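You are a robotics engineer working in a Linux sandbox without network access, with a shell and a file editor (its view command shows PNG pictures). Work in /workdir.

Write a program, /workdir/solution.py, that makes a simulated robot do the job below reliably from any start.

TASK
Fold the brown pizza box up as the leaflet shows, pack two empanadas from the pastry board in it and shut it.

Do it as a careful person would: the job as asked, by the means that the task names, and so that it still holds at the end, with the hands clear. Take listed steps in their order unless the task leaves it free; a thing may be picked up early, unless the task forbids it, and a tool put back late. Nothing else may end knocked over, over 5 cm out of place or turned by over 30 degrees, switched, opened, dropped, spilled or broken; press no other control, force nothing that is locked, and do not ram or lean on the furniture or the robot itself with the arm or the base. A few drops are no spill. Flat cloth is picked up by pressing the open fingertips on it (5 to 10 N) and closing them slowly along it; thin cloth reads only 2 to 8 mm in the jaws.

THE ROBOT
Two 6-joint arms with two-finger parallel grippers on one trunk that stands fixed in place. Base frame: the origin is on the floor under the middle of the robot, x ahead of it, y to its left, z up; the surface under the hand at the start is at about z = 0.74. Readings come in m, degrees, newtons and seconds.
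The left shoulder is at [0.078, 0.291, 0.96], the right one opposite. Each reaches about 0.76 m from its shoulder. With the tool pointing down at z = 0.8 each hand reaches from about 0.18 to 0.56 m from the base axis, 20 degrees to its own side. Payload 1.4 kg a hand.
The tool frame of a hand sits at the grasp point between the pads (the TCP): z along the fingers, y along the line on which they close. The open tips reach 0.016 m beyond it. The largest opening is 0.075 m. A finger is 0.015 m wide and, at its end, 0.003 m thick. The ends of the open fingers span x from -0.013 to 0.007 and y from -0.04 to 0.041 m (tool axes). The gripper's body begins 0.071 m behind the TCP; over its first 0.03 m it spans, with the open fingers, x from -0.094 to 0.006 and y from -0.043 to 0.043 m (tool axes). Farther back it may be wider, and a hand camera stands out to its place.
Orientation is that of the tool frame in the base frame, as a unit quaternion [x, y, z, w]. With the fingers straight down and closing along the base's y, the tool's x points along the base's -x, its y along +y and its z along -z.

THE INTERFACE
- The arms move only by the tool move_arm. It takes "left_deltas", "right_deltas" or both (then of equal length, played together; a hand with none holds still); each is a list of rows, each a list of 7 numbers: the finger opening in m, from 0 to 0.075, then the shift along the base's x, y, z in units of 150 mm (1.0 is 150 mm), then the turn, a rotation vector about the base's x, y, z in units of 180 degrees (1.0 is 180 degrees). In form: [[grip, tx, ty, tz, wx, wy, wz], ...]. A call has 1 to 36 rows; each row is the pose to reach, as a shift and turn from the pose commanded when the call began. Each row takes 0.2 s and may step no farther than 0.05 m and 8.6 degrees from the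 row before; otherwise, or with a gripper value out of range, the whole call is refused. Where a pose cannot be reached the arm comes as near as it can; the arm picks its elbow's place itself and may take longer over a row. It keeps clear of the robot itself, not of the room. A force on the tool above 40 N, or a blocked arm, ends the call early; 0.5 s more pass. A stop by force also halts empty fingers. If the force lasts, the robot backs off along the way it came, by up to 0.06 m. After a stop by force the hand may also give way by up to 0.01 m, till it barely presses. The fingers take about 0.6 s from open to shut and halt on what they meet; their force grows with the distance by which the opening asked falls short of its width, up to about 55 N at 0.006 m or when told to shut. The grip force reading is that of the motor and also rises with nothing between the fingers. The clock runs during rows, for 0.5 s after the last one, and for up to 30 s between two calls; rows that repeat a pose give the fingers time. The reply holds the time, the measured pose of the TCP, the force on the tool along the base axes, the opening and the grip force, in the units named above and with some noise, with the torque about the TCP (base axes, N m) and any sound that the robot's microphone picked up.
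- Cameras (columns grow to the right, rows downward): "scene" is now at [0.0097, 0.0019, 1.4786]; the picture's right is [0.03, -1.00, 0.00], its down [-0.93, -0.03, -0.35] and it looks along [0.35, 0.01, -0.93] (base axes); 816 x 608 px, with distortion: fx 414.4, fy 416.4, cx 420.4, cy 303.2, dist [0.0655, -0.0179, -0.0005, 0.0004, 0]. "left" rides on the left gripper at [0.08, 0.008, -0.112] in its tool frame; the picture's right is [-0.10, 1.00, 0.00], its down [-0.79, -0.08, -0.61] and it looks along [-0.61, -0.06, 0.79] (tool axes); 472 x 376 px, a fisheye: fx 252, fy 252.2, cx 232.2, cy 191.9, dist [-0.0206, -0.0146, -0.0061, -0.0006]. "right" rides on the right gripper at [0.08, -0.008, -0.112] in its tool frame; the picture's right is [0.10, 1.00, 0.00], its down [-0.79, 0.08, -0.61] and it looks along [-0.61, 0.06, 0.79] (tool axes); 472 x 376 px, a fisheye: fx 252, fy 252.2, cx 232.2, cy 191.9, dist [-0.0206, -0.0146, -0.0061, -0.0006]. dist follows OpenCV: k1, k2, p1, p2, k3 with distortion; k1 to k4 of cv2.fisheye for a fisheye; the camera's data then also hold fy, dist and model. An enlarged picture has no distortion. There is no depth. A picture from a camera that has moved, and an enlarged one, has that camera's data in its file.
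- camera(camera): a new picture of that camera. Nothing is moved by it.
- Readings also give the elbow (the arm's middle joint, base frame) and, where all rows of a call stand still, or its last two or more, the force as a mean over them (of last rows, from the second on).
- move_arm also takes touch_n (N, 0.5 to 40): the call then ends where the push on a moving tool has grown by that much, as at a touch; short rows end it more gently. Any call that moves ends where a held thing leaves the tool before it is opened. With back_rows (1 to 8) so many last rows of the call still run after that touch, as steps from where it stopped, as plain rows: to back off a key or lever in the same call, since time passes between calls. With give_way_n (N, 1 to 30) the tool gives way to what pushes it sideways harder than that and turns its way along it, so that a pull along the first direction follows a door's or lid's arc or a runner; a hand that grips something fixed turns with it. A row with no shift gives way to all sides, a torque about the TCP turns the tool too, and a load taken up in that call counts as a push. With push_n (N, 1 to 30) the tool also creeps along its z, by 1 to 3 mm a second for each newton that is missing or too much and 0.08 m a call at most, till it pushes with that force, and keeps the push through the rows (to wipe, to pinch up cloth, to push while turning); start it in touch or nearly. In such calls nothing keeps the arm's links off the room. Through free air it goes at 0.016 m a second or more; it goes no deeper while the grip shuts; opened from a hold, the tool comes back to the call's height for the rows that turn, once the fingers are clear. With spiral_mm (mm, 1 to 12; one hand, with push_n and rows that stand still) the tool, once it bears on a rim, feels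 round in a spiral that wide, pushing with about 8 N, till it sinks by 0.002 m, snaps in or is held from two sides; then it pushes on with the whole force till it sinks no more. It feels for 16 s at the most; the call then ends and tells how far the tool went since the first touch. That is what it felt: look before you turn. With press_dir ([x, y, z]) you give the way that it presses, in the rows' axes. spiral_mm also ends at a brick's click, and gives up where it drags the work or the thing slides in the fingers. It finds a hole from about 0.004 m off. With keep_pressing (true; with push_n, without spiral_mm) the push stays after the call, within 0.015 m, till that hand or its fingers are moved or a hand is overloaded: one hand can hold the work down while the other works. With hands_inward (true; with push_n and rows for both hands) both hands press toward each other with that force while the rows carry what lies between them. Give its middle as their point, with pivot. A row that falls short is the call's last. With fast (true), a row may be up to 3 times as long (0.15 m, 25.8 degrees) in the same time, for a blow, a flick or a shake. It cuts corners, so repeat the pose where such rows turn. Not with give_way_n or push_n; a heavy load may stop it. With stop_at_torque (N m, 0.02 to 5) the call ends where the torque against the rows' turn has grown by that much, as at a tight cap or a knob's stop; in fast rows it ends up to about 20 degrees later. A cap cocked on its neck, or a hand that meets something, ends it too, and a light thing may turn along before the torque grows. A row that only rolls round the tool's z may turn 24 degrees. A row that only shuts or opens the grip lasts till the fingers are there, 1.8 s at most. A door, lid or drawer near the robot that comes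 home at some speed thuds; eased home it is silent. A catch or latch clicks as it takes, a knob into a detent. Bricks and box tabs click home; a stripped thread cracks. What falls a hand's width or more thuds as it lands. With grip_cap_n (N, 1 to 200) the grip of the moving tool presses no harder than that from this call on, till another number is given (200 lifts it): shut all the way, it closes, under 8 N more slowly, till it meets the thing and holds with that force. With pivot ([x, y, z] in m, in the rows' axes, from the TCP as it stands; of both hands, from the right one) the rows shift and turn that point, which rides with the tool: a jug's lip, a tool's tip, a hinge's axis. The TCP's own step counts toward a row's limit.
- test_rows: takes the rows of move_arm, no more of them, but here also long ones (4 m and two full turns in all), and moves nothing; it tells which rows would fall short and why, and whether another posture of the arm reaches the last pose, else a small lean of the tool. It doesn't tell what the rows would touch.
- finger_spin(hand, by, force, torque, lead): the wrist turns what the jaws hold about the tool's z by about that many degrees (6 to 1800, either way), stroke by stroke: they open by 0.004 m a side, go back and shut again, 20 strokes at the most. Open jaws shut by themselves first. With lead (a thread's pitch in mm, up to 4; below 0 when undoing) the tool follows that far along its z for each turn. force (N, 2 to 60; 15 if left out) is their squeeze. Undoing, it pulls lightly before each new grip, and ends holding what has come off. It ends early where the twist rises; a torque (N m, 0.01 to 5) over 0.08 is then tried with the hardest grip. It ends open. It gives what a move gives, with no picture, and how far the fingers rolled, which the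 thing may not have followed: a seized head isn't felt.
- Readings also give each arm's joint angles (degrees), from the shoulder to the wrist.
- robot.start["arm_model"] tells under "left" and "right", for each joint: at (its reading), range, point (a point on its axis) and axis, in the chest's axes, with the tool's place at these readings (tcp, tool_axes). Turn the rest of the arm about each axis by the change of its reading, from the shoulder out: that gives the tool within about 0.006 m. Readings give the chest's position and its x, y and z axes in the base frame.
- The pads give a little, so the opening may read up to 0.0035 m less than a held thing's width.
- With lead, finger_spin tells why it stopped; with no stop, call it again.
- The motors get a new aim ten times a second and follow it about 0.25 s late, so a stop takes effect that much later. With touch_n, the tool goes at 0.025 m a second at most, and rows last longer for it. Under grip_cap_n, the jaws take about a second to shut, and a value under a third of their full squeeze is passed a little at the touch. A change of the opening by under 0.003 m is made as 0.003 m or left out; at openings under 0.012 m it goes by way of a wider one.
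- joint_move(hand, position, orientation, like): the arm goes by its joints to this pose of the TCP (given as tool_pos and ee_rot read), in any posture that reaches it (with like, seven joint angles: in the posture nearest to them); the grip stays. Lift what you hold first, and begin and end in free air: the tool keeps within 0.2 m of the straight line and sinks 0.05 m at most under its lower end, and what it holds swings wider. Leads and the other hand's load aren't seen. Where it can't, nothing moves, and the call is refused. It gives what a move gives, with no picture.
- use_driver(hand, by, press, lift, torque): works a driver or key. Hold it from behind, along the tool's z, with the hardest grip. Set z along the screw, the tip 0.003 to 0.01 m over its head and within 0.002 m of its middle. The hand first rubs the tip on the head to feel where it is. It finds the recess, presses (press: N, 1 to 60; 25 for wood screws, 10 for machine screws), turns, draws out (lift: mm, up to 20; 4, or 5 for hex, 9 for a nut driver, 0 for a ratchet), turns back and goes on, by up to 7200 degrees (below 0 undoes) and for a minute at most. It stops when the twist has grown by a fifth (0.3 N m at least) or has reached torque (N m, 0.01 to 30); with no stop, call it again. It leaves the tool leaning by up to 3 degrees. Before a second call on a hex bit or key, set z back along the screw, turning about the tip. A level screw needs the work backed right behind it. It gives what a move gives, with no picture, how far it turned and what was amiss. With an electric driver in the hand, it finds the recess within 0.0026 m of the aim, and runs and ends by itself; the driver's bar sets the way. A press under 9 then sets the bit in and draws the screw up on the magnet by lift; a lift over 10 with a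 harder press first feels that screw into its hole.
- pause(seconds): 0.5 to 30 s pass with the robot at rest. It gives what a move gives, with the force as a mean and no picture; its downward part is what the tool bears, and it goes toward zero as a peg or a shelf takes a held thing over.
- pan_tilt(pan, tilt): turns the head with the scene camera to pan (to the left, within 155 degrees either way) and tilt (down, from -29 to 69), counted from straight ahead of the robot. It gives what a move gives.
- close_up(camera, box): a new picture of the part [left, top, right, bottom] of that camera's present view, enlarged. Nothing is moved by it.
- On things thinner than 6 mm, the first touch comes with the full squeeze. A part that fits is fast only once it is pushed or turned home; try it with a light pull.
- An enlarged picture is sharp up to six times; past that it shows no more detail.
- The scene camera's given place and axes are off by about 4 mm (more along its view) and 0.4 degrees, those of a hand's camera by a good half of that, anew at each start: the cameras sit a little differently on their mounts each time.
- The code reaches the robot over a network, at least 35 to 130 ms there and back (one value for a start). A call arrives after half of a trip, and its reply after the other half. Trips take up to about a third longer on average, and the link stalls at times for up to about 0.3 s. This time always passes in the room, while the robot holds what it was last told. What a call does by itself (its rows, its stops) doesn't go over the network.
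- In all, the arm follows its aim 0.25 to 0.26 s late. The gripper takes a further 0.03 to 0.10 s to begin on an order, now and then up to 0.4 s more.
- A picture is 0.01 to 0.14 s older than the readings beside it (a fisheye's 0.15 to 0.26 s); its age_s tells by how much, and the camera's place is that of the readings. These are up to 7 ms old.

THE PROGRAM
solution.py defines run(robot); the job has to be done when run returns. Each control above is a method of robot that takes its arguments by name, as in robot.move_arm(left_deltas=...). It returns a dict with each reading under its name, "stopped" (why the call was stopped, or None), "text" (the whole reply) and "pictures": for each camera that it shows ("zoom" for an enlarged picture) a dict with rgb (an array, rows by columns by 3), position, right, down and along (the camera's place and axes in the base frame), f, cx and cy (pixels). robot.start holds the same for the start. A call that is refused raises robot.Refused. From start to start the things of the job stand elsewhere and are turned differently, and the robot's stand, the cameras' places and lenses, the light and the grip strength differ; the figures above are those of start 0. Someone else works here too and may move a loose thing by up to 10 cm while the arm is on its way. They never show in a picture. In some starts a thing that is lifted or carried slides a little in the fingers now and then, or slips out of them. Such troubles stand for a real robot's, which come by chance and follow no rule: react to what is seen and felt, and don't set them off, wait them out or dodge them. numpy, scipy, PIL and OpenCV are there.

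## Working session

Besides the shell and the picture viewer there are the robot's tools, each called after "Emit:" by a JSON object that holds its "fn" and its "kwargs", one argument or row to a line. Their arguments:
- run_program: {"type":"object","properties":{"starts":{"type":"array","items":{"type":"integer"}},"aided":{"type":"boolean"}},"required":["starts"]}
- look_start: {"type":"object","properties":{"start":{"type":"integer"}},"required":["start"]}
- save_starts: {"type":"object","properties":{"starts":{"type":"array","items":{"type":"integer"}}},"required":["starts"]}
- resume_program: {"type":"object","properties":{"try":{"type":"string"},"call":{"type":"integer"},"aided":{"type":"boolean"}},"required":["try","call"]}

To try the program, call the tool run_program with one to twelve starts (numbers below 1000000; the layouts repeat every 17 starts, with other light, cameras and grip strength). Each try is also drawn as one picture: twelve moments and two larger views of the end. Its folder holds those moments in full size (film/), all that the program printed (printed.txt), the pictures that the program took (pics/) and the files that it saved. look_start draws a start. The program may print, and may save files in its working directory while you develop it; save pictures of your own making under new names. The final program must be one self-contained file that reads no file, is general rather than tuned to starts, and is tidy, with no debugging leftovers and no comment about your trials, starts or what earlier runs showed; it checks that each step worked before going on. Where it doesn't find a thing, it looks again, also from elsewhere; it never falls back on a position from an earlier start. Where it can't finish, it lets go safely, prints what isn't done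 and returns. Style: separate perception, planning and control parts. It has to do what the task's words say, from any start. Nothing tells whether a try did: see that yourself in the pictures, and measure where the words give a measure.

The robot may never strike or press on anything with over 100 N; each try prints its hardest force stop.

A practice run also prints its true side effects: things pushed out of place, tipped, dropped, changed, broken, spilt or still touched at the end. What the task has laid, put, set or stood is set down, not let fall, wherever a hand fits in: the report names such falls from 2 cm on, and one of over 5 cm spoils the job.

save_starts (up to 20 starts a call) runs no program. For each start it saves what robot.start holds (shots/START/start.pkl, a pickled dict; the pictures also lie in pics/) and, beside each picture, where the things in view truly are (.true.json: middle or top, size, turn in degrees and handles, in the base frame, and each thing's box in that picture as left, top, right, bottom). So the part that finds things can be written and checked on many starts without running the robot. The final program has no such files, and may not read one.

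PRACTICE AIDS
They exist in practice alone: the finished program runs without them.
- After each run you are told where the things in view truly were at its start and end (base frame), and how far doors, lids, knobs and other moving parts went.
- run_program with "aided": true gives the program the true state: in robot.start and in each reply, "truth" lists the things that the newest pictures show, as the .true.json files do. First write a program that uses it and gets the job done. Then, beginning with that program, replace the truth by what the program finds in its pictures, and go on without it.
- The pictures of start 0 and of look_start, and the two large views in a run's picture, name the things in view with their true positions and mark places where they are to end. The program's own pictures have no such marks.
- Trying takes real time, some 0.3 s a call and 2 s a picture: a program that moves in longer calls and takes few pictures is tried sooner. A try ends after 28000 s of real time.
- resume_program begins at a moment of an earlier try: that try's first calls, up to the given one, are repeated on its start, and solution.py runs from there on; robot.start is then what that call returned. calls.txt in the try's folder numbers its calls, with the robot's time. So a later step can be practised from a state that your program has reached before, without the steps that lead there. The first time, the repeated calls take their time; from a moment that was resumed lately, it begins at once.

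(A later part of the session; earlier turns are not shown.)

Emit:
{"fn": "run_program", "kwargs": {
  "starts": [154,155,156,157,158,159,160,161,162,163,164,170],
  "aided": true
}}

```text
start 154: the program ran to its end; ended at 1236 s after 992 calls; force stops 0; side effects: none; picture: runs/121_start154/film.png
truly, at the start (base frame, m): brown pizza box middle [0.357, 0.154, 0.741], turned 29.0 degrees; empanada middle [0.447, -0.182, 0.769], turned 130.0 degrees; brown pizza box inside top [0.356, 0.156, 0.743], turned 29.0 degrees; empanada middle [0.511, -0.114, 0.769], turned 142.0 degrees; new sieve middle [0.41, -0.46, 0.786], turned -90.0 degrees; ring nut middle [0.31, -0.49, 0.75], turned 180.0 degrees; rusty sieve middle [0.52, -0.38, 0.786], turned -90.0 degrees; brown pizza box left side middle [0.267, 0.104, 0.741], turned to 0.0 degrees (shut 90.0, open 0.0); brown pizza box left back ear middle [0.22, 0.19, 0.741], turned to 0.0 degrees (shut 90.0, open 0.0); brown pizza box back wall middle [0.309, 0.24, 0.741], turned to -0.0 degrees (shut 90.0, open 0.0); brown pizza box front wall middle [0.404, 0.068, 0.741], turned to -0.0 degrees (shut 90.0, open 0.0); brown pizza box left front ear middle [0.315, 0.017, 0.741], turned to -0.0 degrees (shut 90.0, open 0.0); brown pizza box right side middle [0.447, 0.204, 0.741], turned to 0.0 degrees (shut 90.0, open 0.0); brown pizza box wall top middle [0.416, 0.046, 0.741], turned to -0.0 degrees (shut 90.0, open 0.0); brown pizza box right back ear middle [0.4, 0.289, 0.741], turned to 0.0 degrees (shut 90.0, open 0.0); brown pizza box left lid wing middle [0.181, 0.279, 0.741], turned to 0.0 degrees (shut 90.0, open 0.0)
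truly, at the end (base frame, m): brown pizza box middle [0.371, 0.116, 0.741], turned -6.0 degrees; brown pizza box inside top [0.371, 0.118, 0.743], turned -6.0 degrees; empanada middle [0.34, 0.127, 0.758], turned -100.0 degrees; ring nut middle [0.31, -0.49, 0.75], turned 180.0 degrees; new sieve middle [0.41, -0.46, 0.786], turned -90.0 degrees; rusty sieve middle [0.52, -0.38, 0.786], turned -90.0 degrees; brown pizza box left back ear middle [0.322, 0.195, 0.763], turned to 89.3 degrees (shut 90.0, open 0.0); brown pizza box back wall middle [0.38, 0.193, 0.763], turned to 87.1 degrees (shut 90.0, open 0.0); brown pizza box left lid wing middle [0.296, 0.129, 0.768], turned to 91.3 degrees (shut 90.0, open 0.0); brown pizza box right back ear middle [0.436, 0.183, 0.763], turned to 89.3 degrees (shut 90.0, open 0.0); brown pizza box left side middle [0.29, 0.125, 0.763], turned to 90.1 degrees (shut 90.0, open 0.0); brown pizza box lid middle [0.372, 0.123, 0.784], turned to 93.1 degrees (shut 90.0, open 0.0); brown pizza box right lid wing middle [0.448, 0.112, 0.768], turned to 91.2 degrees (shut 90.0, open 0.0); pastry board middle [0.479, -0.148, 0.747], turned 137.0 degrees; scrap tray middle [0.41, -0.8, 0.755], turned -90.0 degrees
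truly, parts that move: brown pizza box left side turns from 90 (shut) to 0 (open) degrees: 0 at the start, 0 to 160.2 on the way, 90.1 at the end; brown pizza box left back ear turns from 90 (shut) to 0 (open) degrees: 0 at the start, -75.7 to 167.5 on the way, 89.3 at the end; brown pizza box back wall turns from 90 (shut) to 0 (open) degrees: -0 at the start, -0.2 to 90.6 on the way, 87.1 at the end; brown pizza box front wall turns from 90 (shut) to 0 (open) degrees: -0 at the start, -0.1 to 91.1 on the way, 89.4 at the end; brown pizza box left front ear turns from 90 (shut) to 0 (open) degrees: -0 at the start, -75.8 to 172 on the way, 89.6 at the end; brown pizza box right side turns from 90 (shut) to 0 (open) degrees: 0 at the start, 0 to 154.3 on the way, 89.9 at the end; brown pizza box wall top turns from 90 (shut) to 0 (open) degrees: -0 at the start, -0.1 to 98.5 on the way, 82.2 at the end; brown pizza box right back ear turns from 90 (shut) to 0 (open) degrees: 0 at the start, -54.9 to 172 on the way, 89.3 at the end

start 155: the program ran to its end; ended at 1298 s after 997 calls; force stops 2, the hardest at 40 N; side effects: none; picture: runs/121_start155/film.png
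truly, at the start (base frame, m): brown pizza box middle [0.512, -0.047, 0.741], turned 29.0 degrees; empanada middle [0.444, -0.356, 0.769], turned -159.0 degrees; brown pizza box inside top [0.511, -0.045, 0.743], turned 29.0 degrees; empanada middle [0.401, -0.274, 0.769], turned -147.0 degrees; ring nut middle [0.36, -0.54, 0.75], turned 180.0 degrees; new sieve middle [0.46, -0.51, 0.786], turned -90.0 degrees; brown pizza box lid flap middle [0.375, 0.197, 0.741], turned to 0.0 degrees (shut 90.0, open 0.0); brown pizza box lid middle [0.418, 0.12, 0.741], turned to 0.0 degrees (shut 90.0, open 0.0); brown pizza box right lid wing middle [0.498, 0.168, 0.741], turned to 0.0 degrees (shut 90.0, open 0.0); scrap tray middle [0.46, -0.85, 0.755], turned -90.0 degrees; pastry board middle [0.423, -0.315, 0.747], turned -152.0 degrees; rusty sieve middle [0.57, -0.43, 0.786], turned -90.0 degrees; brown pizza box left lid wing middle [0.336, 0.077, 0.741], turned to 0.0 degrees (shut 90.0, open 0.0)
truly, at the end (base frame, m): brown pizza box middle [0.399, 0.072, 0.741], turned -9.0 degrees; brown pizza box inside top [0.399, 0.074, 0.743], turned -9.0 degrees; ring nut middle [0.36, -0.54, 0.75], turned 180.0 degrees; new sieve middle [0.46, -0.51, 0.786], turned -90.0 degrees; pastry board middle [0.423, -0.315, 0.747], turned -152.0 degrees; rusty sieve middle [0.57, -0.43, 0.786], turned -90.0 degrees; brown pizza box left back ear middle [0.354, 0.154, 0.763], turned to 89.3 degrees (shut 90.0, open 0.0); brown pizza box back wall middle [0.411, 0.149, 0.763], turned to 87.5 degrees (shut 90.0, open 0.0); brown pizza box left lid wing middle [0.324, 0.089, 0.765], turned to 90.8 degrees (shut 90.0, open 0.0); brown pizza box left side middle [0.318, 0.085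, 0.763], turned to 89.6 degrees (shut 90.0, open 0.0); brown pizza box right back ear middle [0.467, 0.136, 0.763], turned to 89.6 degrees (shut 90.0, open 0.0); brown pizza box lid middle [0.4, 0.079, 0.781], turned to 95.1 degrees (shut 90.0, open 0.0)
truly, parts that move: brown pizza box lid flap turns from 90 (shut) to 0 (open) degrees: 0 at the start, 0 to 108.2 on the way, 84.2 at the end; brown pizza box lid turns from 90 (shut) to 0 (open) degrees: 0 at the start, -0.2 to 95.1 on the way, 95.1 at the end; brown pizza box right lid wing turns from 90 (shut) to 0 (open) degrees: 0 at the start, 0 to 172 on the way, 92.8 at the end; brown pizza box left lid wing turns from 90 (shut) to 0 (open) degrees: 0 at the start, 0 to 172 on the way, 90.8 at the end; brown pizza box left front ear turns from 90 (shut) to 0 (open) degrees: -0 at the start, -58.8 to 172 on the way, 89.5 at the end; brown pizza box back wall turns from 90 (shut) to 0 (open) degrees: -0 at the start, -0.3 to 90.6 on the way, 87.5 at the end; brown pizza box right back ear turns from 90 (shut) to 0 (open) degrees: 0 at the start, -69.7 to 172 on the way, 89.6 at the end; brown pizza box left back ear turns from 90 (shut) to 0 (open) degrees: 0 at the start, -58.7 to 170.6 on the way, 89.3 at the end

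start 156: the program ran to its end; ended at 1193 s after 910 calls; force stops 0; side effects: none; picture: runs/121_start156/film.png
truly, at the start (base frame, m): brown pizza box middle [0.393, 0.173, 0.741], turned -12.0 degrees; empanada middle [0.413, -0.222, 0.769], turned -37.0 degrees; brown pizza box inside top [0.393, 0.175, 0.743], turned -12.0 degrees; empanada middle [0.475, -0.153, 0.769], turned -49.0 degrees; brown pizza box left front ear middle [0.272, 0.096, 0.741], turned to -0.0 degrees (shut 90.0, open 0.0); brown pizza box front wall middle [0.373, 0.077, 0.741], turned to -0.0 degrees (shut 90.0, open 0.0); brown pizza box left side middle [0.292, 0.195, 0.741], turned to 0.0 degrees (shut 90.0, open 0.0); brown pizza box wall top middle [0.368, 0.053, 0.741], turned to -0.0 degrees (shut 90.0, open 0.0); brown pizza box inner wall middle [0.363, 0.029, 0.741], turned to 0.0 degrees (shut 90.0, open 0.0); ring nut middle [0.31, -0.49, 0.75], turned 180.0 degrees; new sieve middle [0.41, -0.46, 0.786], turned -90.0 degrees; brown pizza box left back ear middle [0.313, 0.29, 0.741], turned to 0.0 degrees (shut 90.0, open 0.0); brown pizza box right front ear middle [0.473, 0.054, 0.741], turned to -0.0 degrees (shut 90.0, open 0.0); brown pizza box back wall middle [0.413, 0.27, 0.741], turned to -0.0 degrees (shut 90.0, open 0.0); brown pizza box right side middle [0.494, 0.152, 0.741], turned to 0.0 degrees (shut 90.0, open 0.0); brown pizza box right back ear middle [0.514, 0.248, 0.741], turned to 0.0 degrees (shut 90.0, open 0.0)
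truly, at the end (base frame, m): brown pizza box middle [0.378, 0.089, 0.741], turned -8.0 degrees; brown pizza box inside top [0.378, 0.091, 0.743], turned -8.0 degrees; ring nut middle [0.31, -0.49, 0.75], turned 180.0 degrees; new sieve middle [0.41, -0.46, 0.786], turned -90.0 degrees; rusty sieve middle [0.52, -0.38, 0.786], turned -90.0 degrees; brown pizza box left back ear middle [0.332, 0.17, 0.763], turned to 89.4 degrees (shut 90.0, open 0.0); brown pizza box back wall middle [0.389, 0.166, 0.763], turned to 87.9 degrees (shut 90.0, open 0.0); pastry board middle [0.444, -0.187, 0.747], turned -42.0 degrees; brown pizza box left lid wing middle [0.302, 0.105, 0.765], turned to 90.6 degrees (shut 90.0, open 0.0); brown pizza box right back ear middle [0.445, 0.153, 0.763], turned to 89.4 degrees (shut 90.0, open 0.0); brown pizza box left side middle [0.297, 0.101, 0.763], turned to 89.6 degrees (shut 90.0, open 0.0); brown pizza box lid middle [0.379, 0.096, 0.781], turned to 94.7 degrees (shut 90.0, open 0.0); scrap tray middle [0.41, -0.8, 0.755], turned -90.0 degrees
truly, parts that move: brown pizza box left front ear turns from 90 (shut) to 0 (open) degrees: -0 at the start, -38.6 to 170.5 on the way, 89.5 at the end; brown pizza box front wall turns from 90 (shut) to 0 (open) degrees: -0 at the start, -0.2 to 91.5 on the way, 89.4 at the end; brown pizza box left side turns from 90 (shut) to 0 (open) degrees: 0 at the start, 0 to 149.8 on the way, 89.6 at the end; brown pizza box wall top turns from 90 (shut) to 0 (open) degrees: -0 at the start, -0.1 to 93.8 on the way, 81.5 at the end; brown pizza box inner wall turns from 90 (shut) to 0 (open) degrees: 0 at the start, 0 to 109 on the way, 97.5 at the end; brown pizza box left back ear turns from 90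 (shut) to 0 (open) degrees: 0 at the start, -38.5 to 165.7 on the way, 89.4 at the end; brown pizza box right front ear turns from 90 (shut) to 0 (open) degrees: -0 at the start, -54.6 to 169.9 on the way, 89.5 at the end; brown pizza box back wall turns from 90 (shut) to 0 (open) degrees: -0 at the start, -0.6 to 90.6 on the way, 87.9 at the end

start 157: the program ran to its end; ended at 1332 s after 1108 calls; force stops 0; side effects: none; picture: runs/121_start157/film.png
truly, at the start (base frame, m): brown pizza box middle [0.274, 0.017, 0.741], turned -13.0 degrees; empanada middle [0.252, -0.275, 0.769], turned -106.0 degrees; brown pizza box inside top [0.274, 0.019, 0.743], turned -13.0 degrees; empanada middle [0.339, -0.309, 0.769], turned -118.0 degrees; brown pizza box front wall middle [0.252, -0.079, 0.741], turned to -0.0 degrees (shut 90.0, open 0.0); brown pizza box right side middle [0.375, -0.006, 0.741], turned to 0.0 degrees (shut 90.0, open 0.0); brown pizza box wall top middle [0.247, -0.103, 0.741], turned to -0.0 degrees (shut 90.0, open 0.0); brown pizza box left side middle [0.173, 0.04, 0.741], turned to 0.0 degrees (shut 90.0, open 0.0); brown pizza box back wall middle [0.296, 0.113, 0.741], turned to -0.0 degrees (shut 90.0, open 0.0); brown pizza box right front ear middle [0.352, -0.103, 0.741], turned to -0.0 degrees (shut 90.0, open 0.0); brown pizza box inner wall middle [0.241, -0.127, 0.741], turned to 0.0 degrees (shut 90.0, open 0.0); brown pizza box left front ear middle [0.151, -0.058, 0.741], turned to -0.0 degrees (shut 90.0, open 0.0); pastry board middle [0.295, -0.292, 0.747], turned -111.0 degrees; brown pizza box right back ear middle [0.396, 0.09, 0.741], turned to 0.0 degrees (shut 90.0, open 0.0);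 brown pizza box left back ear middle [0.195, 0.135, 0.741], turned to 0.0 degrees (shut 90.0, open 0.0); brown pizza box lid middle [0.316, 0.204, 0.741], turned to 0.0 degrees (shut 90.0, open 0.0)
truly, at the end (base frame, m): brown pizza box middle [0.403, 0.061, 0.741], turned -3.0 degrees; brown pizza box inside top [0.403, 0.063, 0.743], turned -3.0 degrees; new sieve middle [0.31, -0.56, 0.786], turned -90.0 degrees; rusty sieve middle [0.42, -0.48, 0.786], turned -90.0 degrees; ring nut middle [0.21, -0.59, 0.75], turned -180.0 degrees; pastry board middle [0.296, -0.292, 0.747], turned -111.0 degrees; brown pizza box left back ear middle [0.349, 0.137, 0.763], turned to 89.4 degrees (shut 90.0, open 0.0); brown pizza box back wall middle [0.406, 0.139, 0.763], turned to 87.2 degrees (shut 90.0, open 0.0); leaflet middle [0.659, -0.548, 0.873], turned -84.0 degrees; brown pizza box right back ear middle [0.463, 0.132, 0.763], turned to 89.4 degrees (shut 90.0, open 0.0); brown pizza box left lid wing middle [0.326, 0.07, 0.765], turned to 90.9 degrees (shut 90.0, open 0.0)
truly, parts that move: brown pizza box front wall turns from 90 (shut) to 0 (open) degrees: -0 at the start, -0.1 to 90.6 on the way, 89.3 at the end; brown pizza box right side turns from 90 (shut) to 0 (open) degrees: 0 at the start, 0 to 159.4 on the way, 90.2 at the end; brown pizza box wall top turns from 90 (shut) to 0 (open) degrees: -0 at the start, -0 to 98 on the way, 90.6 at the end; brown pizza box left side turns from 90 (shut) to 0 (open) degrees: 0 at the start, 0 to 158.6 on the way, 90.1 at the end; brown pizza box back wall turns from 90 (shut) to 0 (open) degrees: -0 at the start, -0.3 to 90.6 on the way, 87.2 at the end; brown pizza box right front ear turns from 90 (shut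) to 0 (open) degrees: -0 at the start, -72.7 to 172 on the way, 89.6 at the end; brown pizza box inner wall turns from 90 (shut) to 0 (open) degrees: 0 at the start, 0 to 107.6 on the way, 88.4 at the end; brown pizza box left front ear turns from 90 (shut) to 0 (open) degrees: -0 at the start, -70.1 to 170.5 on the way, 89.5 at the end

start 158: the program ran to its end; ended at 1321 s after 1022 calls; force stops 0; side effects: none; picture: runs/121_start158/film.png
truly, at the start (base frame, m): brown pizza box middle [0.465, 0.065, 0.741], turned -13.0 degrees; empanada middle [0.547, -0.222, 0.769], turned -75.0 degrees; brown pizza box inside top [0.466, 0.067, 0.743], turned -13.0 degrees; empanada middle [0.639, -0.206, 0.769], turned -87.0 degrees; ring nut middle [0.41, -0.49, 0.75], turned 180.0 degrees; brown pizza box left lid wing middle [0.418, 0.275, 0.741], turned to 0.0 degrees (shut 90.0, open 0.0); new sieve middle [0.51, -0.46, 0.786], turned -90.0 degrees; brown pizza box lid flap middle [0.529, 0.338, 0.741], turned to 0.0 degrees (shut 90.0, open 0.0); brown pizza box left back ear middle [0.387, 0.184, 0.741], turned to 0.0 degrees (shut 90.0, open 0.0); brown pizza box lid middle [0.509, 0.252, 0.741], turned to 0.0 degrees (shut 90.0, open 0.0); brown pizza box back wall middle [0.488, 0.161, 0.741], turned to -0.0 degrees (shut 90.0, open 0.0); brown pizza box left side middle [0.365, 0.089, 0.741], turned to 0.0 degrees (shut 90.0, open 0.0); brown pizza box right lid wing middle [0.6, 0.233, 0.741], turned to 0.0 degrees (shut 90.0, open 0.0)
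truly, at the end (base frame, m): brown pizza box middle [0.453, 0.083, 0.741], turned -7.0 degrees; brown pizza box inside top [0.454, 0.084, 0.743], turned -7.0 degrees; empanada middle [0.419, 0.089, 0.758], turned -96.0 degrees; ring nut middle [0.41, -0.49, 0.75], turned 180.0 degrees; new sieve middle [0.51, -0.46, 0.786], turned -90.0 degrees; brown pizza box left back ear middle [0.406, 0.163, 0.763], turned to 89.3 degrees (shut 90.0, open 0.0); brown pizza box back wall middle [0.463, 0.16, 0.763], turned to 87.5 degrees (shut 90.0, open 0.0); rusty sieve middle [0.62, -0.38, 0.786], turned -90.0 degrees; brown pizza box left lid wing middle [0.378, 0.097, 0.766], turned to 90.1 degrees (shut 90.0, open 0.0); brown pizza box left side middle [0.372, 0.093, 0.763], turned to 89.5 degrees (shut 90.0, open 0.0)
truly, parts that move: brown pizza box left lid wing turns from 90 (shut) to 0 (open) degrees: 0 at the start, 0 to 172 on the way, 90.1 at the end; brown pizza box lid flap turns from 90 (shut) to 0 (open) degrees: 0 at the start, 0 to 110.2 on the way, 84.8 at the end; brown pizza box left back ear turns from 90 (shut) to 0 (open) degrees: 0 at the start, -38.6 to 171.4 on the way, 89.3 at the end; brown pizza box lid turns from 90 (shut) to 0 (open) degrees: 0 at the start, -2.9 to 94.4 on the way, 94.4 at the end; brown pizza box back wall turns from 90 (shut) to 0 (open) degrees: -0 at the start, -0.6 to 90.6 on the way, 87.5 at the end; brown pizza box left side turns from 90 (shut) to 0 (open) degrees: 0 at the start, 0 to 149.8 on the way, 89.5 at the end; brown pizza box right lid wing turns from 90 (shut) to 0 (open) degrees: 0 at the start, 0 to 172 on the way, 93.5 at the end; brown pizza box right back ear turns from 90 (shut) to 0 (open) degrees: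 0 at the start, -39.5 to 172 on the way, 89.9 at the end

start 159: the program ran to its end; ended at 1324 s after 957 calls; force stops 0; side effects: none; picture: runs/121_start159/film.png
truly, at the start (base frame, m): brown pizza box middle [0.473, 0.114, 0.741], turned -34.0 degrees; empanada middle [0.475, -0.25, 0.769], turned 164.0 degrees; brown pizza box inside top [0.474, 0.116, 0.743], turned -34.0 degrees; empanada middle [0.49, -0.158, 0.769], turned 176.0 degrees; brown pizza box left front ear middle [0.331, 0.089, 0.741], turned to -0.0 degrees (shut 90.0, open 0.0); brown pizza box left side middle [0.387, 0.172, 0.741], turned to 0.0 degrees (shut 90.0, open 0.0); ring nut middle [0.41, -0.49, 0.75], turned 180.0 degrees; brown pizza box front wall middle [0.418, 0.033, 0.741], turned to -0.0 degrees (shut 90.0, open 0.0); brown pizza box left back ear middle [0.442, 0.253, 0.741], turned to 0.0 degrees (shut 90.0, open 0.0); brown pizza box wall top middle [0.404, 0.012, 0.741], turned to -0.0 degrees (shut 90.0, open 0.0); brown pizza box inner wall middle [0.39, -0.008, 0.741], turned to 0.0 degrees (shut 90.0, open 0.0); new sieve middle [0.51, -0.46, 0.786], turned -90.0 degrees; brown pizza box back wall middle [0.527, 0.196, 0.741], turned to -0.0 degrees (shut 90.0, open 0.0); brown pizza box left lid wing middle [0.504, 0.327, 0.741], turned to 0.0 degrees (shut 90.0, open 0.0); brown pizza box right front ear middle [0.502, -0.026, 0.741], turned to -0.0 degrees (shut 90.0, open 0.0); brown pizza box right side middle [0.558, 0.057, 0.741], turned to 0.0 degrees (shut 90.0, open 0.0)
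truly, at the end (base frame, m): brown pizza box middle [0.451, 0.087, 0.741], turned -9.0 degrees; brown pizza box inside top [0.452, 0.089, 0.743], turned -9.0 degrees; ring nut middle [0.41, -0.49, 0.75], turned 180.0 degrees; new sieve middle [0.51, -0.46, 0.786], turned -90.0 degrees; brown pizza box left back ear middle [0.406, 0.168, 0.763], turned to 89.9 degrees (shut 90.0, open 0.0); pastry board middle [0.483, -0.204, 0.747], turned 171.0 degrees; rusty sieve middle [0.62, -0.38, 0.786], turned -90.0 degrees; brown pizza box back wall middle [0.463, 0.164, 0.763], turned to 87.3 degrees (shut 90.0, open 0.0); brown pizza box left lid wing middle [0.376, 0.103, 0.765], turned to 90.4 degrees (shut 90.0, open 0.0); brown pizza box left side middle [0.371, 0.099, 0.763], turned to 89.6 degrees (shut 90.0, open 0.0)
truly, parts that move: brown pizza box left front ear turns from 90 (shut) to 0 (open) degrees: -0 at the start, -39.3 to 172 on the way, 89.5 at the end; brown pizza box left side turns from 90 (shut) to 0 (open) degrees: 0 at the start, 0 to 150 on the way, 89.6 at the end; brown pizza box front wall turns from 90 (shut) to 0 (open) degrees: -0 at the start, -0 to 90.7 on the way, 89.3 at the end; brown pizza box left back ear turns from 90 (shut) to 0 (open) degrees: 0 at the start, -39.2 to 172 on the way, 89.9 at the end; brown pizza box wall top turns from 90 (shut) to 0 (open) degrees: -0 at the start, -0.1 to 97.9 on the way, 87 at the end; brown pizza box inner wall turns from 90 (shut) to 0 (open) degrees: 0 at the start, 0 to 108.9 on the way, 92 at the end; brown pizza box back wall turns from 90 (shut) to 0 (open) degrees: -0 at the start, -0.7 to 90.6 on the way, 87.3 at the end; brown pizza box left lid wing turns from 90 (shut) to 0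 (open) degrees: 0 at the start, 0 to 172 on the way, 90.4 at the end

start 160: the program ran to its end; ended at 1293 s after 1033 calls; force stops 0; side effects: empanada was dropped, not set down; empanada was let fall 6 cm into its place; picture: runs/121_start160/film.png
truly, at the start (base frame, m): brown pizza box middle [0.488, 0.172, 0.741], turned 32.0 degrees; empanada middle [0.46, -0.152, 0.769], turned 113.0 degrees; brown pizza box inside top [0.487, 0.173, 0.743], turned 32.0 degrees; empanada middle [0.371, -0.18, 0.769], turned 101.0 degrees; new sieve middle [0.46, -0.51, 0.786], turned -90.0 degrees; ring nut middle [0.36, -0.54, 0.75], turned -180.0 degrees; brown pizza box lid flap middle [0.342, 0.41, 0.741], turned to 0.0 degrees (shut 90.0, open 0.0); rusty sieve middle [0.57, -0.43, 0.786], turned -90.0 degrees; brown pizza box lid middle [0.388, 0.335, 0.741], turned to 0.0 degrees (shut 90.0, open 0.0); brown pizza box right lid wing middle [0.466, 0.386, 0.741], turned to 0.0 degrees (shut 90.0, open 0.0); brown pizza box left lid wing middle [0.307, 0.288, 0.741], turned to 0.0 degrees (shut 90.0, open 0.0); brown pizza box back wall middle [0.437, 0.255, 0.741], turned to -0.0 degrees (shut 90.0, open 0.0); brown pizza box right back ear middle [0.525, 0.309, 0.741], turned to 0.0 degrees (shut 90.0, open 0.0); pastry board middle [0.416, -0.166, 0.747], turned 108.0 degrees; brown pizza box left back ear middle [0.35, 0.201, 0.741], turned to 0.0 degrees (shut 90.0, open 0.0); scrap tray middle [0.46, -0.85, 0.755], turned -90.0 degrees
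truly, at the end (base frame, m): brown pizza box middle [0.408, 0.098, 0.741], turned -9.0 degrees; empanada middle [0.438, 0.091, 0.758], turned 83.0 degrees; brown pizza box inside top [0.408, 0.099, 0.743], turned -9.0 degrees; empanada middle [0.414, -0.03, 0.755], turned 62.0 degrees; brown pizza box lid flap middle [0.443, 0.331, 0.862], turned to 37.8 degrees (shut 90.0, open 0.0); brown pizza box left lid wing middle [0.357, 0.272, 0.821], turned to 90.8 degrees (shut 90.0, open 0.0); ring nut middle [0.36, -0.54, 0.75], turned -180.0 degrees; new sieve middle [0.46, -0.51, 0.786], turned -90.0 degrees; brown pizza box lid middle [0.434, 0.267, 0.806], turned to -0.2 degrees (shut 90.0, open 0.0); brown pizza box right lid wing middle [0.509, 0.249, 0.821], turned to 90.0 degrees (shut 90.0, open 0.0); brown pizza box left back ear middle [0.362, 0.179, 0.763], turned to 88.7 degrees (shut 90.0, open 0.0); rusty sieve middle [0.57, -0.43, 0.786], turned -90.0 degrees; brown pizza box back wall middle [0.422, 0.191, 0.754], turned to 34.1 degrees (shut 90.0, open 0.0); pastry board middle [0.416, -0.166, 0.747], turned 108.0 degrees; brown pizza box left side middle [0.326, 0.11, 0.763], turned to 88.8 degrees (shut 90.0, open 0.0); brown pizza box right back ear middle [0.476, 0.164, 0.763], turned to 82.8 degrees (shut 90.0, open 0.0)
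truly, parts that move: brown pizza box lid flap turns from 90 (shut) to 0 (open) degrees: 0 at the start, 0 to 99.6 on the way, 37.8 at the end; brown pizza box lid turns from 90 (shut) to 0 (open) degrees: 0 at the start, -0.2 to 6.3 on the way, -0.2 at the end; brown pizza box right lid wing turns from 90 (shut) to 0 (open) degrees: 0 at the start, 0 to 172 on the way, 90 at the end; brown pizza box left lid wing turns from 90 (shut) to 0 (open) degrees: 0 at the start, 0 to 172 on the way, 90.8 at the end; brown pizza box back wall turns from 90 (shut) to 0 (open) degrees: -0 at the start, -1 to 90.6 on the way, 34.1 at the end; brown pizza box right back ear turns from 90 (shut) to 0 (open) degrees: 0 at the start, -20.1 to 159.5 on the way, 82.8 at the end; brown pizza box left back ear turns from 90 (shut) to 0 (open) degrees: 0 at the start, -44.3 to 172 on the way, 88.7 at the end; brown pizza box left side turns from 90 (shut) to 0 (open) degrees: 0 at the start, 0 to 151.4 on the way, 88.8 at the end
Gave up: could not pack two empanadas. Not done: pack two empanadas; shut the lid.

start 161: the program ran to its end; ended at 1162 s after 947 calls; force stops 0; side effects: none; picture: runs/121_start161/film.png
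truly, at the start (base frame, m): brown pizza box middle [0.459, 0.096, 0.741], turned -12.0 degrees; empanada middle [0.572, -0.232, 0.769], turned -106.0 degrees; brown pizza box inside top [0.46, 0.098, 0.743], turned -12.0 degrees; empanada middle [0.48, -0.217, 0.769], turned -94.0 degrees; brown pizza box left side middle [0.358, 0.117, 0.741], turned to 0.0 degrees (shut 90.0, open 0.0); brown pizza box left front ear middle [0.338, 0.019, 0.741], turned to -0.0 degrees (shut 90.0, open 0.0); brown pizza box left back ear middle [0.379, 0.213, 0.741], turned to 0.0 degrees (shut 90.0, open 0.0); brown pizza box front wall middle [0.439, 0.0, 0.741], turned to -0.0 degrees (shut 90.0, open 0.0); brown pizza box wall top middle [0.434, -0.025, 0.741], turned to -0.0 degrees (shut 90.0, open 0.0); brown pizza box back wall middle [0.479, 0.192, 0.741], turned to -0.0 degrees (shut 90.0, open 0.0); ring nut middle [0.41, -0.54, 0.75], turned 180.0 degrees; brown pizza box inner wall middle [0.429, -0.049, 0.741], turned to 0.0 degrees (shut 90.0, open 0.0); brown pizza box left lid wing middle [0.408, 0.305, 0.741], turned to 0.0 degrees (shut 90.0, open 0.0); new sieve middle [0.51, -0.51, 0.786], turned -90.0 degrees; brown pizza box right side middle [0.56, 0.075, 0.741], turned to 0.0 degrees (shut 90.0, open 0.0); brown pizza box lid middle [0.498, 0.283, 0.741], turned to 0.0 degrees (shut 90.0, open 0.0)
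truly, at the end (base frame, m): brown pizza box middle [0.447, 0.09, 0.741], turned -9.0 degrees; brown pizza box inside top [0.447, 0.092, 0.743], turned -9.0 degrees; ring nut middle [0.41, -0.54, 0.75], turned 180.0 degrees; new sieve middle [0.51, -0.51, 0.786], turned -90.0 degrees; brown pizza box left back ear middle [0.402, 0.171, 0.763], turned to 89.4 degrees (shut 90.0, open 0.0); brown pizza box back wall middle [0.459, 0.166, 0.763], turned to 88.7 degrees (shut 90.0, open 0.0); rusty sieve middle [0.62, -0.43, 0.786], turned -90.0 degrees; pastry board middle [0.526, -0.225, 0.747], turned -99.0 degrees; brown pizza box left lid wing middle [0.372, 0.105, 0.765], turned to 90.2 degrees (shut 90.0, open 0.0); brown pizza box left side middle [0.366, 0.102, 0.763], turned to 89.5 degrees (shut 90.0, open 0.0); brown pizza box right back ear middle [0.515, 0.154, 0.763], turned to 89.4 degrees (shut 90.0, open 0.0); brown pizza box lid middle [0.448, 0.096, 0.781], turned to 94.0 degrees (shut 90.0, open 0.0)
truly, parts that move: brown pizza box left side turns from 90 (shut) to 0 (open) degrees: 0 at the start, 0 to 159 on the way, 89.5 at the end; brown pizza box left front ear turns from 90 (shut) to 0 (open) degrees: -0 at the start, -69.9 to 172 on the way, 89.5 at the end; brown pizza box left back ear turns from 90 (shut) to 0 (open) degrees: 0 at the start, -69.9 to 172 on the way, 89.4 at the end; brown pizza box front wall turns from 90 (shut) to 0 (open) degrees: -0 at the start, -0.1 to 90.6 on the way, 89.4 at the end; brown pizza box wall top turns from 90 (shut) to 0 (open) degrees: -0 at the start, -0.1 to 97.8 on the way, 84 at the end; brown pizza box back wall turns from 90 (shut) to 0 (open) degrees: -0 at the start, -0.2 to 90.6 on the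 way, 88.7 at the end; brown pizza box inner wall turns from 90 (shut) to 0 (open) degrees: 0 at the start, 0 to 109.8 on the way, 96.1 at the end; brown pizza box left lid wing turns from 90 (shut) to 0 (open) degrees: 0 at the start, 0 to 172 on the way, 90.2 at the end

start 162: the program ran to its end; ended at 1210 s after 948 calls; force stops 0; side effects: none; picture: runs/121_start162/film.png
truly, at the start (base frame, m): brown pizza box middle [0.426, 0.262, 0.741], turned 5.0 degrees; empanada middle [0.5, -0.061, 0.769], turned 145.0 degrees; brown pizza box inside top [0.426, 0.264, 0.743], turned 5.0 degrees; empanada middle [0.44, -0.132, 0.769], turned 133.0 degrees; new sieve middle [0.46, -0.36, 0.786], turned -90.0 degrees; ring nut middle [0.36, -0.39, 0.75], turned 180.0 degrees; brown pizza box left side middle [0.323, 0.253, 0.741], turned to 0.0 degrees (shut 90.0, open 0.0); brown pizza box left back ear middle [0.315, 0.35, 0.741], turned to 0.0 degrees (shut 90.0, open 0.0); brown pizza box left front ear middle [0.333, 0.153, 0.741], turned to -0.0 degrees (shut 90.0, open 0.0); brown pizza box back wall middle [0.417, 0.36, 0.741], turned to -0.0 degrees (shut 90.0, open 0.0); rusty sieve middle [0.57, -0.28, 0.786], turned -90.0 degrees; brown pizza box left lid wing middle [0.315, 0.447, 0.741], turned to 0.0 degrees (shut 90.0, open 0.0); brown pizza box front wall middle [0.435, 0.164, 0.741], turned to -0.0 degrees (shut 90.0, open 0.0); brown pizza box wall top middle [0.437, 0.139, 0.741], turned to -0.0 degrees (shut 90.0, open 0.0); scrap tray middle [0.46, -0.7, 0.755], turned -90.0 degrees; brown pizza box lid middle [0.409, 0.452, 0.741], turned to 0.0 degrees (shut 90.0, open 0.0)
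truly, at the end (base frame, m): brown pizza box middle [0.405, 0.125, 0.741], turned -11.0 degrees; brown pizza box inside top [0.405, 0.127, 0.743], turned -11.0 degrees; empanada middle [0.372, 0.139, 0.758], turned -102.0 degrees; ring nut middle [0.36, -0.39, 0.75], turned 180.0 degrees; new sieve middle [0.46, -0.36, 0.786], turned -90.0 degrees; brown pizza box left back ear middle [0.363, 0.208, 0.763], turned to 89.4 degrees (shut 90.0, open 0.0); brown pizza box back wall middle [0.42, 0.201, 0.763], turned to 87.9 degrees (shut 90.0, open 0.0); brown pizza box left lid wing middle [0.33, 0.144, 0.765], turned to 90.6 degrees (shut 90.0, open 0.0); brown pizza box left side middle [0.325, 0.141, 0.763], turned to 89.6 degrees (shut 90.0, open 0.0); scrap tray middle [0.46, -0.7, 0.755], turned -90.0 degrees; rusty sieve middle [0.57, -0.28, 0.786], turned -90.0 degrees; brown pizza box lid middle [0.406, 0.132, 0.781], turned to 94.8 degrees (shut 90.0, open 0.0); brown pizza box right back ear middle [0.475, 0.186, 0.763], turned to 90.3 degrees (shut 90.0, open 0.0)
truly, parts that move: brown pizza box left side turns from 90 (shut) to 0 (open) degrees: 0 at the start, 0 to 150.6 on the way, 89.6 at the end; brown pizza box left back ear turns from 90 (shut) to 0 (open) degrees: 0 at the start, -40.8 to 171 on the way, 89.4 at the end; brown pizza box left front ear turns from 90 (shut) to 0 (open) degrees: -0 at the start, -40.9 to 171.6 on the way, 89.5 at the end; brown pizza box back wall turns from 90 (shut) to 0 (open) degrees: -0 at the start, -0.2 to 90.6 on the way, 87.9 at the end; brown pizza box left lid wing turns from 90 (shut) to 0 (open) degrees: 0 at the start, 0 to 172 on the way, 90.6 at the end; brown pizza box front wall turns from 90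 (shut) to 0 (open) degrees: -0 at the start, -0.1 to 90.7 on the way, 89.3 at the end; brown pizza box wall top turns from 90 (shut) to 0 (open) degrees: -0 at the start, -0.5 to 97.3 on the way, 86.1 at the end; brown pizza box lid turns from 90 (shut) to 0 (open) degrees: 0 at the start, -0.1 to 94.8 on the way, 94.8 at the end

start 163: the program ran to its end; ended at 1279 s after 938 calls; force stops 0; side effects: none; picture: runs/121_start163/film.png
truly, at the start (base frame, m): brown pizza box middle [0.322, 0.086, 0.741], turned 1.0 degrees; empanada middle [0.257, -0.207, 0.769], turned 95.0 degrees; brown pizza box inside top [0.322, 0.087, 0.743], turned 1.0 degrees; empanada middle [0.348, -0.188, 0.769], turned 107.0 degrees; pastry board middle [0.302, -0.197, 0.747], turned 102.0 degrees; rusty sieve middle [0.42, -0.33, 0.786], turned -90.0 degrees; brown pizza box left side middle [0.219, 0.083, 0.741], turned to 0.0 degrees (shut 90.0, open 0.0); brown pizza box inner wall middle [0.326, -0.062, 0.741], turned to 0.0 degrees (shut 90.0, open 0.0); brown pizza box left front ear middle [0.222, -0.017, 0.741], turned to -0.0 degrees (shut 90.0, open 0.0); brown pizza box front wall middle [0.325, -0.013, 0.741], turned to -0.0 degrees (shut 90.0, open 0.0); brown pizza box wall top middle [0.325, -0.037, 0.741], turned to -0.0 degrees (shut 90.0, open 0.0); brown pizza box left back ear middle [0.217, 0.181, 0.741], turned to 0.0 degrees (shut 90.0, open 0.0); brown pizza box back wall middle [0.32, 0.184, 0.741], turned to -0.0 degrees (shut 90.0, open 0.0); new sieve middle [0.31, -0.41, 0.786], turned -90.0 degrees; brown pizza box right side middle [0.425, 0.088, 0.741], turned to 0.0 degrees (shut 90.0, open 0.0); brown pizza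 box right front ear middle [0.428, -0.012, 0.741], turned to -0.0 degrees (shut 90.0, open 0.0)
truly, at the end (base frame, m): brown pizza box middle [0.381, 0.032, 0.741], turned -10.0 degrees; brown pizza box inside top [0.381, 0.034, 0.743], turned -10.0 degrees; new sieve middle [0.31, -0.41, 0.786], turned -90.0 degrees; ring nut middle [0.21, -0.44, 0.75], turned 180.0 degrees; rusty sieve middle [0.42, -0.33, 0.786], turned -90.0 degrees; pastry board middle [0.302, -0.197, 0.747], turned 102.0 degrees; scrap tray middle [0.31, -0.75, 0.755], turned -90.0 degrees; brown pizza box left back ear middle [0.338, 0.115, 0.763], turned to 89.4 degrees (shut 90.0, open 0.0); leaflet middle [0.658, -0.398, 0.873], turned -84.0 degrees; brown pizza box back wall middle [0.395, 0.108, 0.763], turned to 87.7 degrees (shut 90.0, open 0.0)
truly, parts that move: brown pizza box left side turns from 90 (shut) to 0 (open) degrees: 0 at the start, 0 to 154.9 on the way, 89.6 at the end; brown pizza box inner wall turns from 90 (shut) to 0 (open) degrees: 0 at the start, 0 to 106.6 on the way, 95.9 at the end; brown pizza box left front ear turns from 90 (shut) to 0 (open) degrees: -0 at the start, -57.1 to 172 on the way, 89.5 at the end; brown pizza box front wall turns from 90 (shut) to 0 (open) degrees: -0 at the start, -0.1 to 90.7 on the way, 89.4 at the end; brown pizza box wall top turns from 90 (shut) to 0 (open) degrees: -0 at the start, -0.1 to 98.2 on the way, 83.1 at the end; brown pizza box left back ear turns from 90 (shut) to 0 (open) degrees: 0 at the start, -57 to 172 on the way, 89.4 at the end; brown pizza box back wall turns from 90 (shut) to 0 (open) degrees: -0 at the start, -0.2 to 90.6 on the way, 87.7 at the end; brown pizza box right side turns from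 90 (shut) to 0 (open) degrees: 0 at the start, 0 to 148.5 on the way, 89.6 at the end

start 164: the program ran to its end; ended at 1360 s after 1077 calls; force stops 1, the hardest at 40 N; side effects: none; picture: runs/121_start164/film.png
truly, at the start (base frame, m): brown pizza box middle [0.399, 0.126, 0.741], turned 29.0 degrees; empanada middle [0.435, -0.274, 0.769], turned 57.0 degrees; brown pizza box inside top [0.399, 0.128, 0.743], turned 29.0 degrees; empanada middle [0.362, -0.216, 0.769], turned 45.0 degrees; new sieve middle [0.41, -0.51, 0.786], turned -90.0 degrees; ring nut middle [0.31, -0.54, 0.75], turned 180.0 degrees; brown pizza box left side middle [0.31, 0.076, 0.741], turned to 0.0 degrees (shut 90.0, open 0.0); brown pizza box left back ear middle [0.262, 0.161, 0.741], turned to 0.0 degrees (shut 90.0, open 0.0); brown pizza box back wall middle [0.351, 0.212, 0.741], turned to -0.0 degrees (shut 90.0, open 0.0); brown pizza box left front ear middle [0.359, -0.012, 0.741], turned to -0.0 degrees (shut 90.0, open 0.0); brown pizza box front wall middle [0.448, 0.041, 0.741], turned to -0.0 degrees (shut 90.0, open 0.0); brown pizza box left lid wing middle [0.223, 0.249, 0.741], turned to 0.0 degrees (shut 90.0, open 0.0); brown pizza box wall top middle [0.46, 0.019, 0.741], turned to -0.0 degrees (shut 90.0, open 0.0); brown pizza box lid middle [0.305, 0.293, 0.741], turned to -0.0 degrees (shut 90.0, open 0.0); brown pizza box right side middle [0.489, 0.177, 0.741], turned to 0.0 degrees (shut 90.0, open 0.0); rusty sieve middle [0.52, -0.43, 0.786], turned -90.0 degrees
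truly, at the end (base frame, m): brown pizza box middle [0.358, 0.074, 0.741], turned -12.0 degrees; brown pizza box inside top [0.358, 0.075, 0.743], turned -12.0 degrees; new sieve middle [0.41, -0.51, 0.786], turned -90.0 degrees; ring nut middle [0.31, -0.54, 0.75], turned 180.0 degrees; rusty sieve middle [0.52, -0.43, 0.786], turned -90.0 degrees; pastry board middle [0.398, -0.245, 0.747], turned 52.0 degrees; brown pizza box left back ear middle [0.317, 0.157, 0.763], turned to 90.2 degrees (shut 90.0, open 0.0); brown pizza box back wall middle [0.374, 0.149, 0.763], turned to 87.7 degrees (shut 90.0, open 0.0); brown pizza box right back ear middle [0.429, 0.134, 0.763], turned to 90.2 degrees (shut 90.0, open 0.0); brown pizza box left lid wing middle [0.283, 0.094, 0.765], turned to 88.4 degrees (shut 90.0, open 0.0); brown pizza box left side middle [0.278, 0.09, 0.763], turned to 89.6 degrees (shut 90.0, open 0.0); brown pizza box lid middle [0.359, 0.08, 0.781], turned to 94.9 degrees (shut 90.0, open 0.0)
truly, parts that move: brown pizza box left side turns from 90 (shut) to 0 (open) degrees: 0 at the start, 0 to 159.9 on the way, 89.6 at the end; brown pizza box left back ear turns from 90 (shut) to 0 (open) degrees: 0 at the start, -74.4 to 172 on the way, 90.2 at the end; brown pizza box back wall turns from 90 (shut) to 0 (open) degrees: -0 at the start, -0.1 to 90.6 on the way, 87.7 at the end; brown pizza box left front ear turns from 90 (shut) to 0 (open) degrees: -0 at the start, -74.4 to 168.6 on the way, 89.5 at the end; brown pizza box front wall turns from 90 (shut) to 0 (open) degrees: -0 at the start, -0.2 to 90.8 on the way, 89.4 at the end; brown pizza box left lid wing turns from 90 (shut) to 0 (open) degrees: 0 at the start, 0 to 171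 on the way, 88.4 at the end; brown pizza box wall top turns from 90 (shut) to 0 (open) degrees: -0 at the start, -0.5 to 85.3 on the way, 80.9 at the end; brown pizza box lid turns from 90 (shut) to 0 (open) degrees: -0 at the start, -1.5 to 94.9 on the way, 94.9 at the end

start 170: the program ran to its end; ended at 1255 s after 987 calls; force stops 0; side effects: none; picture: runs/121_start170/film.png
truly, at the start (base frame, m): brown pizza box middle [0.261, 0.141, 0.741], turned -39.0 degrees; empanada middle [0.296, -0.126, 0.769], turned -121.0 degrees; brown pizza box inside top [0.262, 0.142, 0.743], turned -39.0 degrees; empanada middle [0.372, -0.18, 0.769], turned -133.0 degrees; pastry board middle [0.334, -0.153, 0.747], turned -126.0 degrees; brown pizza box right front ear middle [0.279, -0.002, 0.741], turned to -0.0 degrees (shut 90.0, open 0.0); brown pizza box back wall middle [0.323, 0.217, 0.741], turned to -0.0 degrees (shut 90.0, open 0.0); brown pizza box right side middle [0.342, 0.076, 0.741], turned to 0.0 degrees (shut 90.0, open 0.0); brown pizza box right back ear middle [0.403, 0.152, 0.741], turned to 0.0 degrees (shut 90.0, open 0.0); brown pizza box left side middle [0.181, 0.205, 0.741], turned to 0.0 degrees (shut 90.0, open 0.0); brown pizza box front wall middle [0.2, 0.064, 0.741], turned to -0.0 degrees (shut 90.0, open 0.0); brown pizza box left back ear middle [0.242, 0.281, 0.741], turned to 0.0 degrees (shut 90.0, open 0.0); brown pizza box inner wall middle [0.169, 0.026, 0.741], turned to 0.0 degrees (shut 90.0, open 0.0); brown pizza box wall top middle [0.184, 0.045, 0.741], turned to 0.0 degrees (shut 90.0, open 0.0); brown pizza box lid middle [0.381, 0.29, 0.741], turned to 0.0 degrees (shut 90.0, open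 0.0); rusty sieve middle [0.42, -0.33, 0.786], turned -90.0 degrees
truly, at the end (base frame, m): brown pizza box middle [0.39, 0.09, 0.741], turned -8.0 degrees; brown pizza box inside top [0.391, 0.092, 0.743], turned -8.0 degrees; new sieve middle [0.31, -0.41, 0.786], turned -90.0 degrees; ring nut middle [0.21, -0.44, 0.75], turned 180.0 degrees; rusty sieve middle [0.42, -0.33, 0.786], turned -90.0 degrees; brown pizza box left back ear middle [0.344, 0.171, 0.763], turned to 89.4 degrees (shut 90.0, open 0.0); pastry board middle [0.334, -0.153, 0.747], turned -126.0 degrees; brown pizza box back wall middle [0.401, 0.167, 0.763], turned to 87.8 degrees (shut 90.0, open 0.0); scrap tray middle [0.31, -0.75, 0.755], turned -90.0 degrees; brown pizza box left lid wing middle [0.315, 0.105, 0.765], turned to 90.5 degrees (shut 90.0, open 0.0); brown pizza box left side middle [0.31, 0.102, 0.763], turned to 89.6 degrees (shut 90.0, open 0.0); brown pizza box right back ear middle [0.457, 0.155, 0.763], turned to 90.6 degrees (shut 90.0, open 0.0); brown pizza box lid middle [0.391, 0.097, 0.781], turned to 94.8 degrees (shut 90.0, open 0.0); leaflet middle [0.658, -0.398, 0.873], turned -84.0 degrees
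truly, parts that move: brown pizza box right front ear turns from 90 (shut) to 0 (open) degrees: -0 at the start, -19.4 to 166.5 on the way, 89.5 at the end; brown pizza box back wall turns from 90 (shut) to 0 (open) degrees: -0 at the start, -0.8 to 90.6 on the way, 87.8 at the end; brown pizza box right side turns from 90 (shut) to 0 (open) degrees: 0 at the start, 0 to 143 on the way, 89.6 at the end; brown pizza box right back ear turns from 90 (shut) to 0 (open) degrees: 0 at the start, -19.4 to 172 on the way, 90.6 at the end; brown pizza box left side turns from 90 (shut) to 0 (open) degrees: 0 at the start, 0 to 149.2 on the way, 89.6 at the end; brown pizza box front wall turns from 90 (shut) to 0 (open) degrees: -0 at the start, -0.2 to 91.8 on the way, 89.4 at the end; brown pizza box left back ear turns from 90 (shut) to 0 (open) degrees: 0 at the start, -35.5 to 171.2 on the way, 89.4 at the end; brown pizza box inner wall turns from 90 (shut) to 0 (open) degrees: 0 at the start, 0 to 109.1 on the way, 96.3 at the end
```

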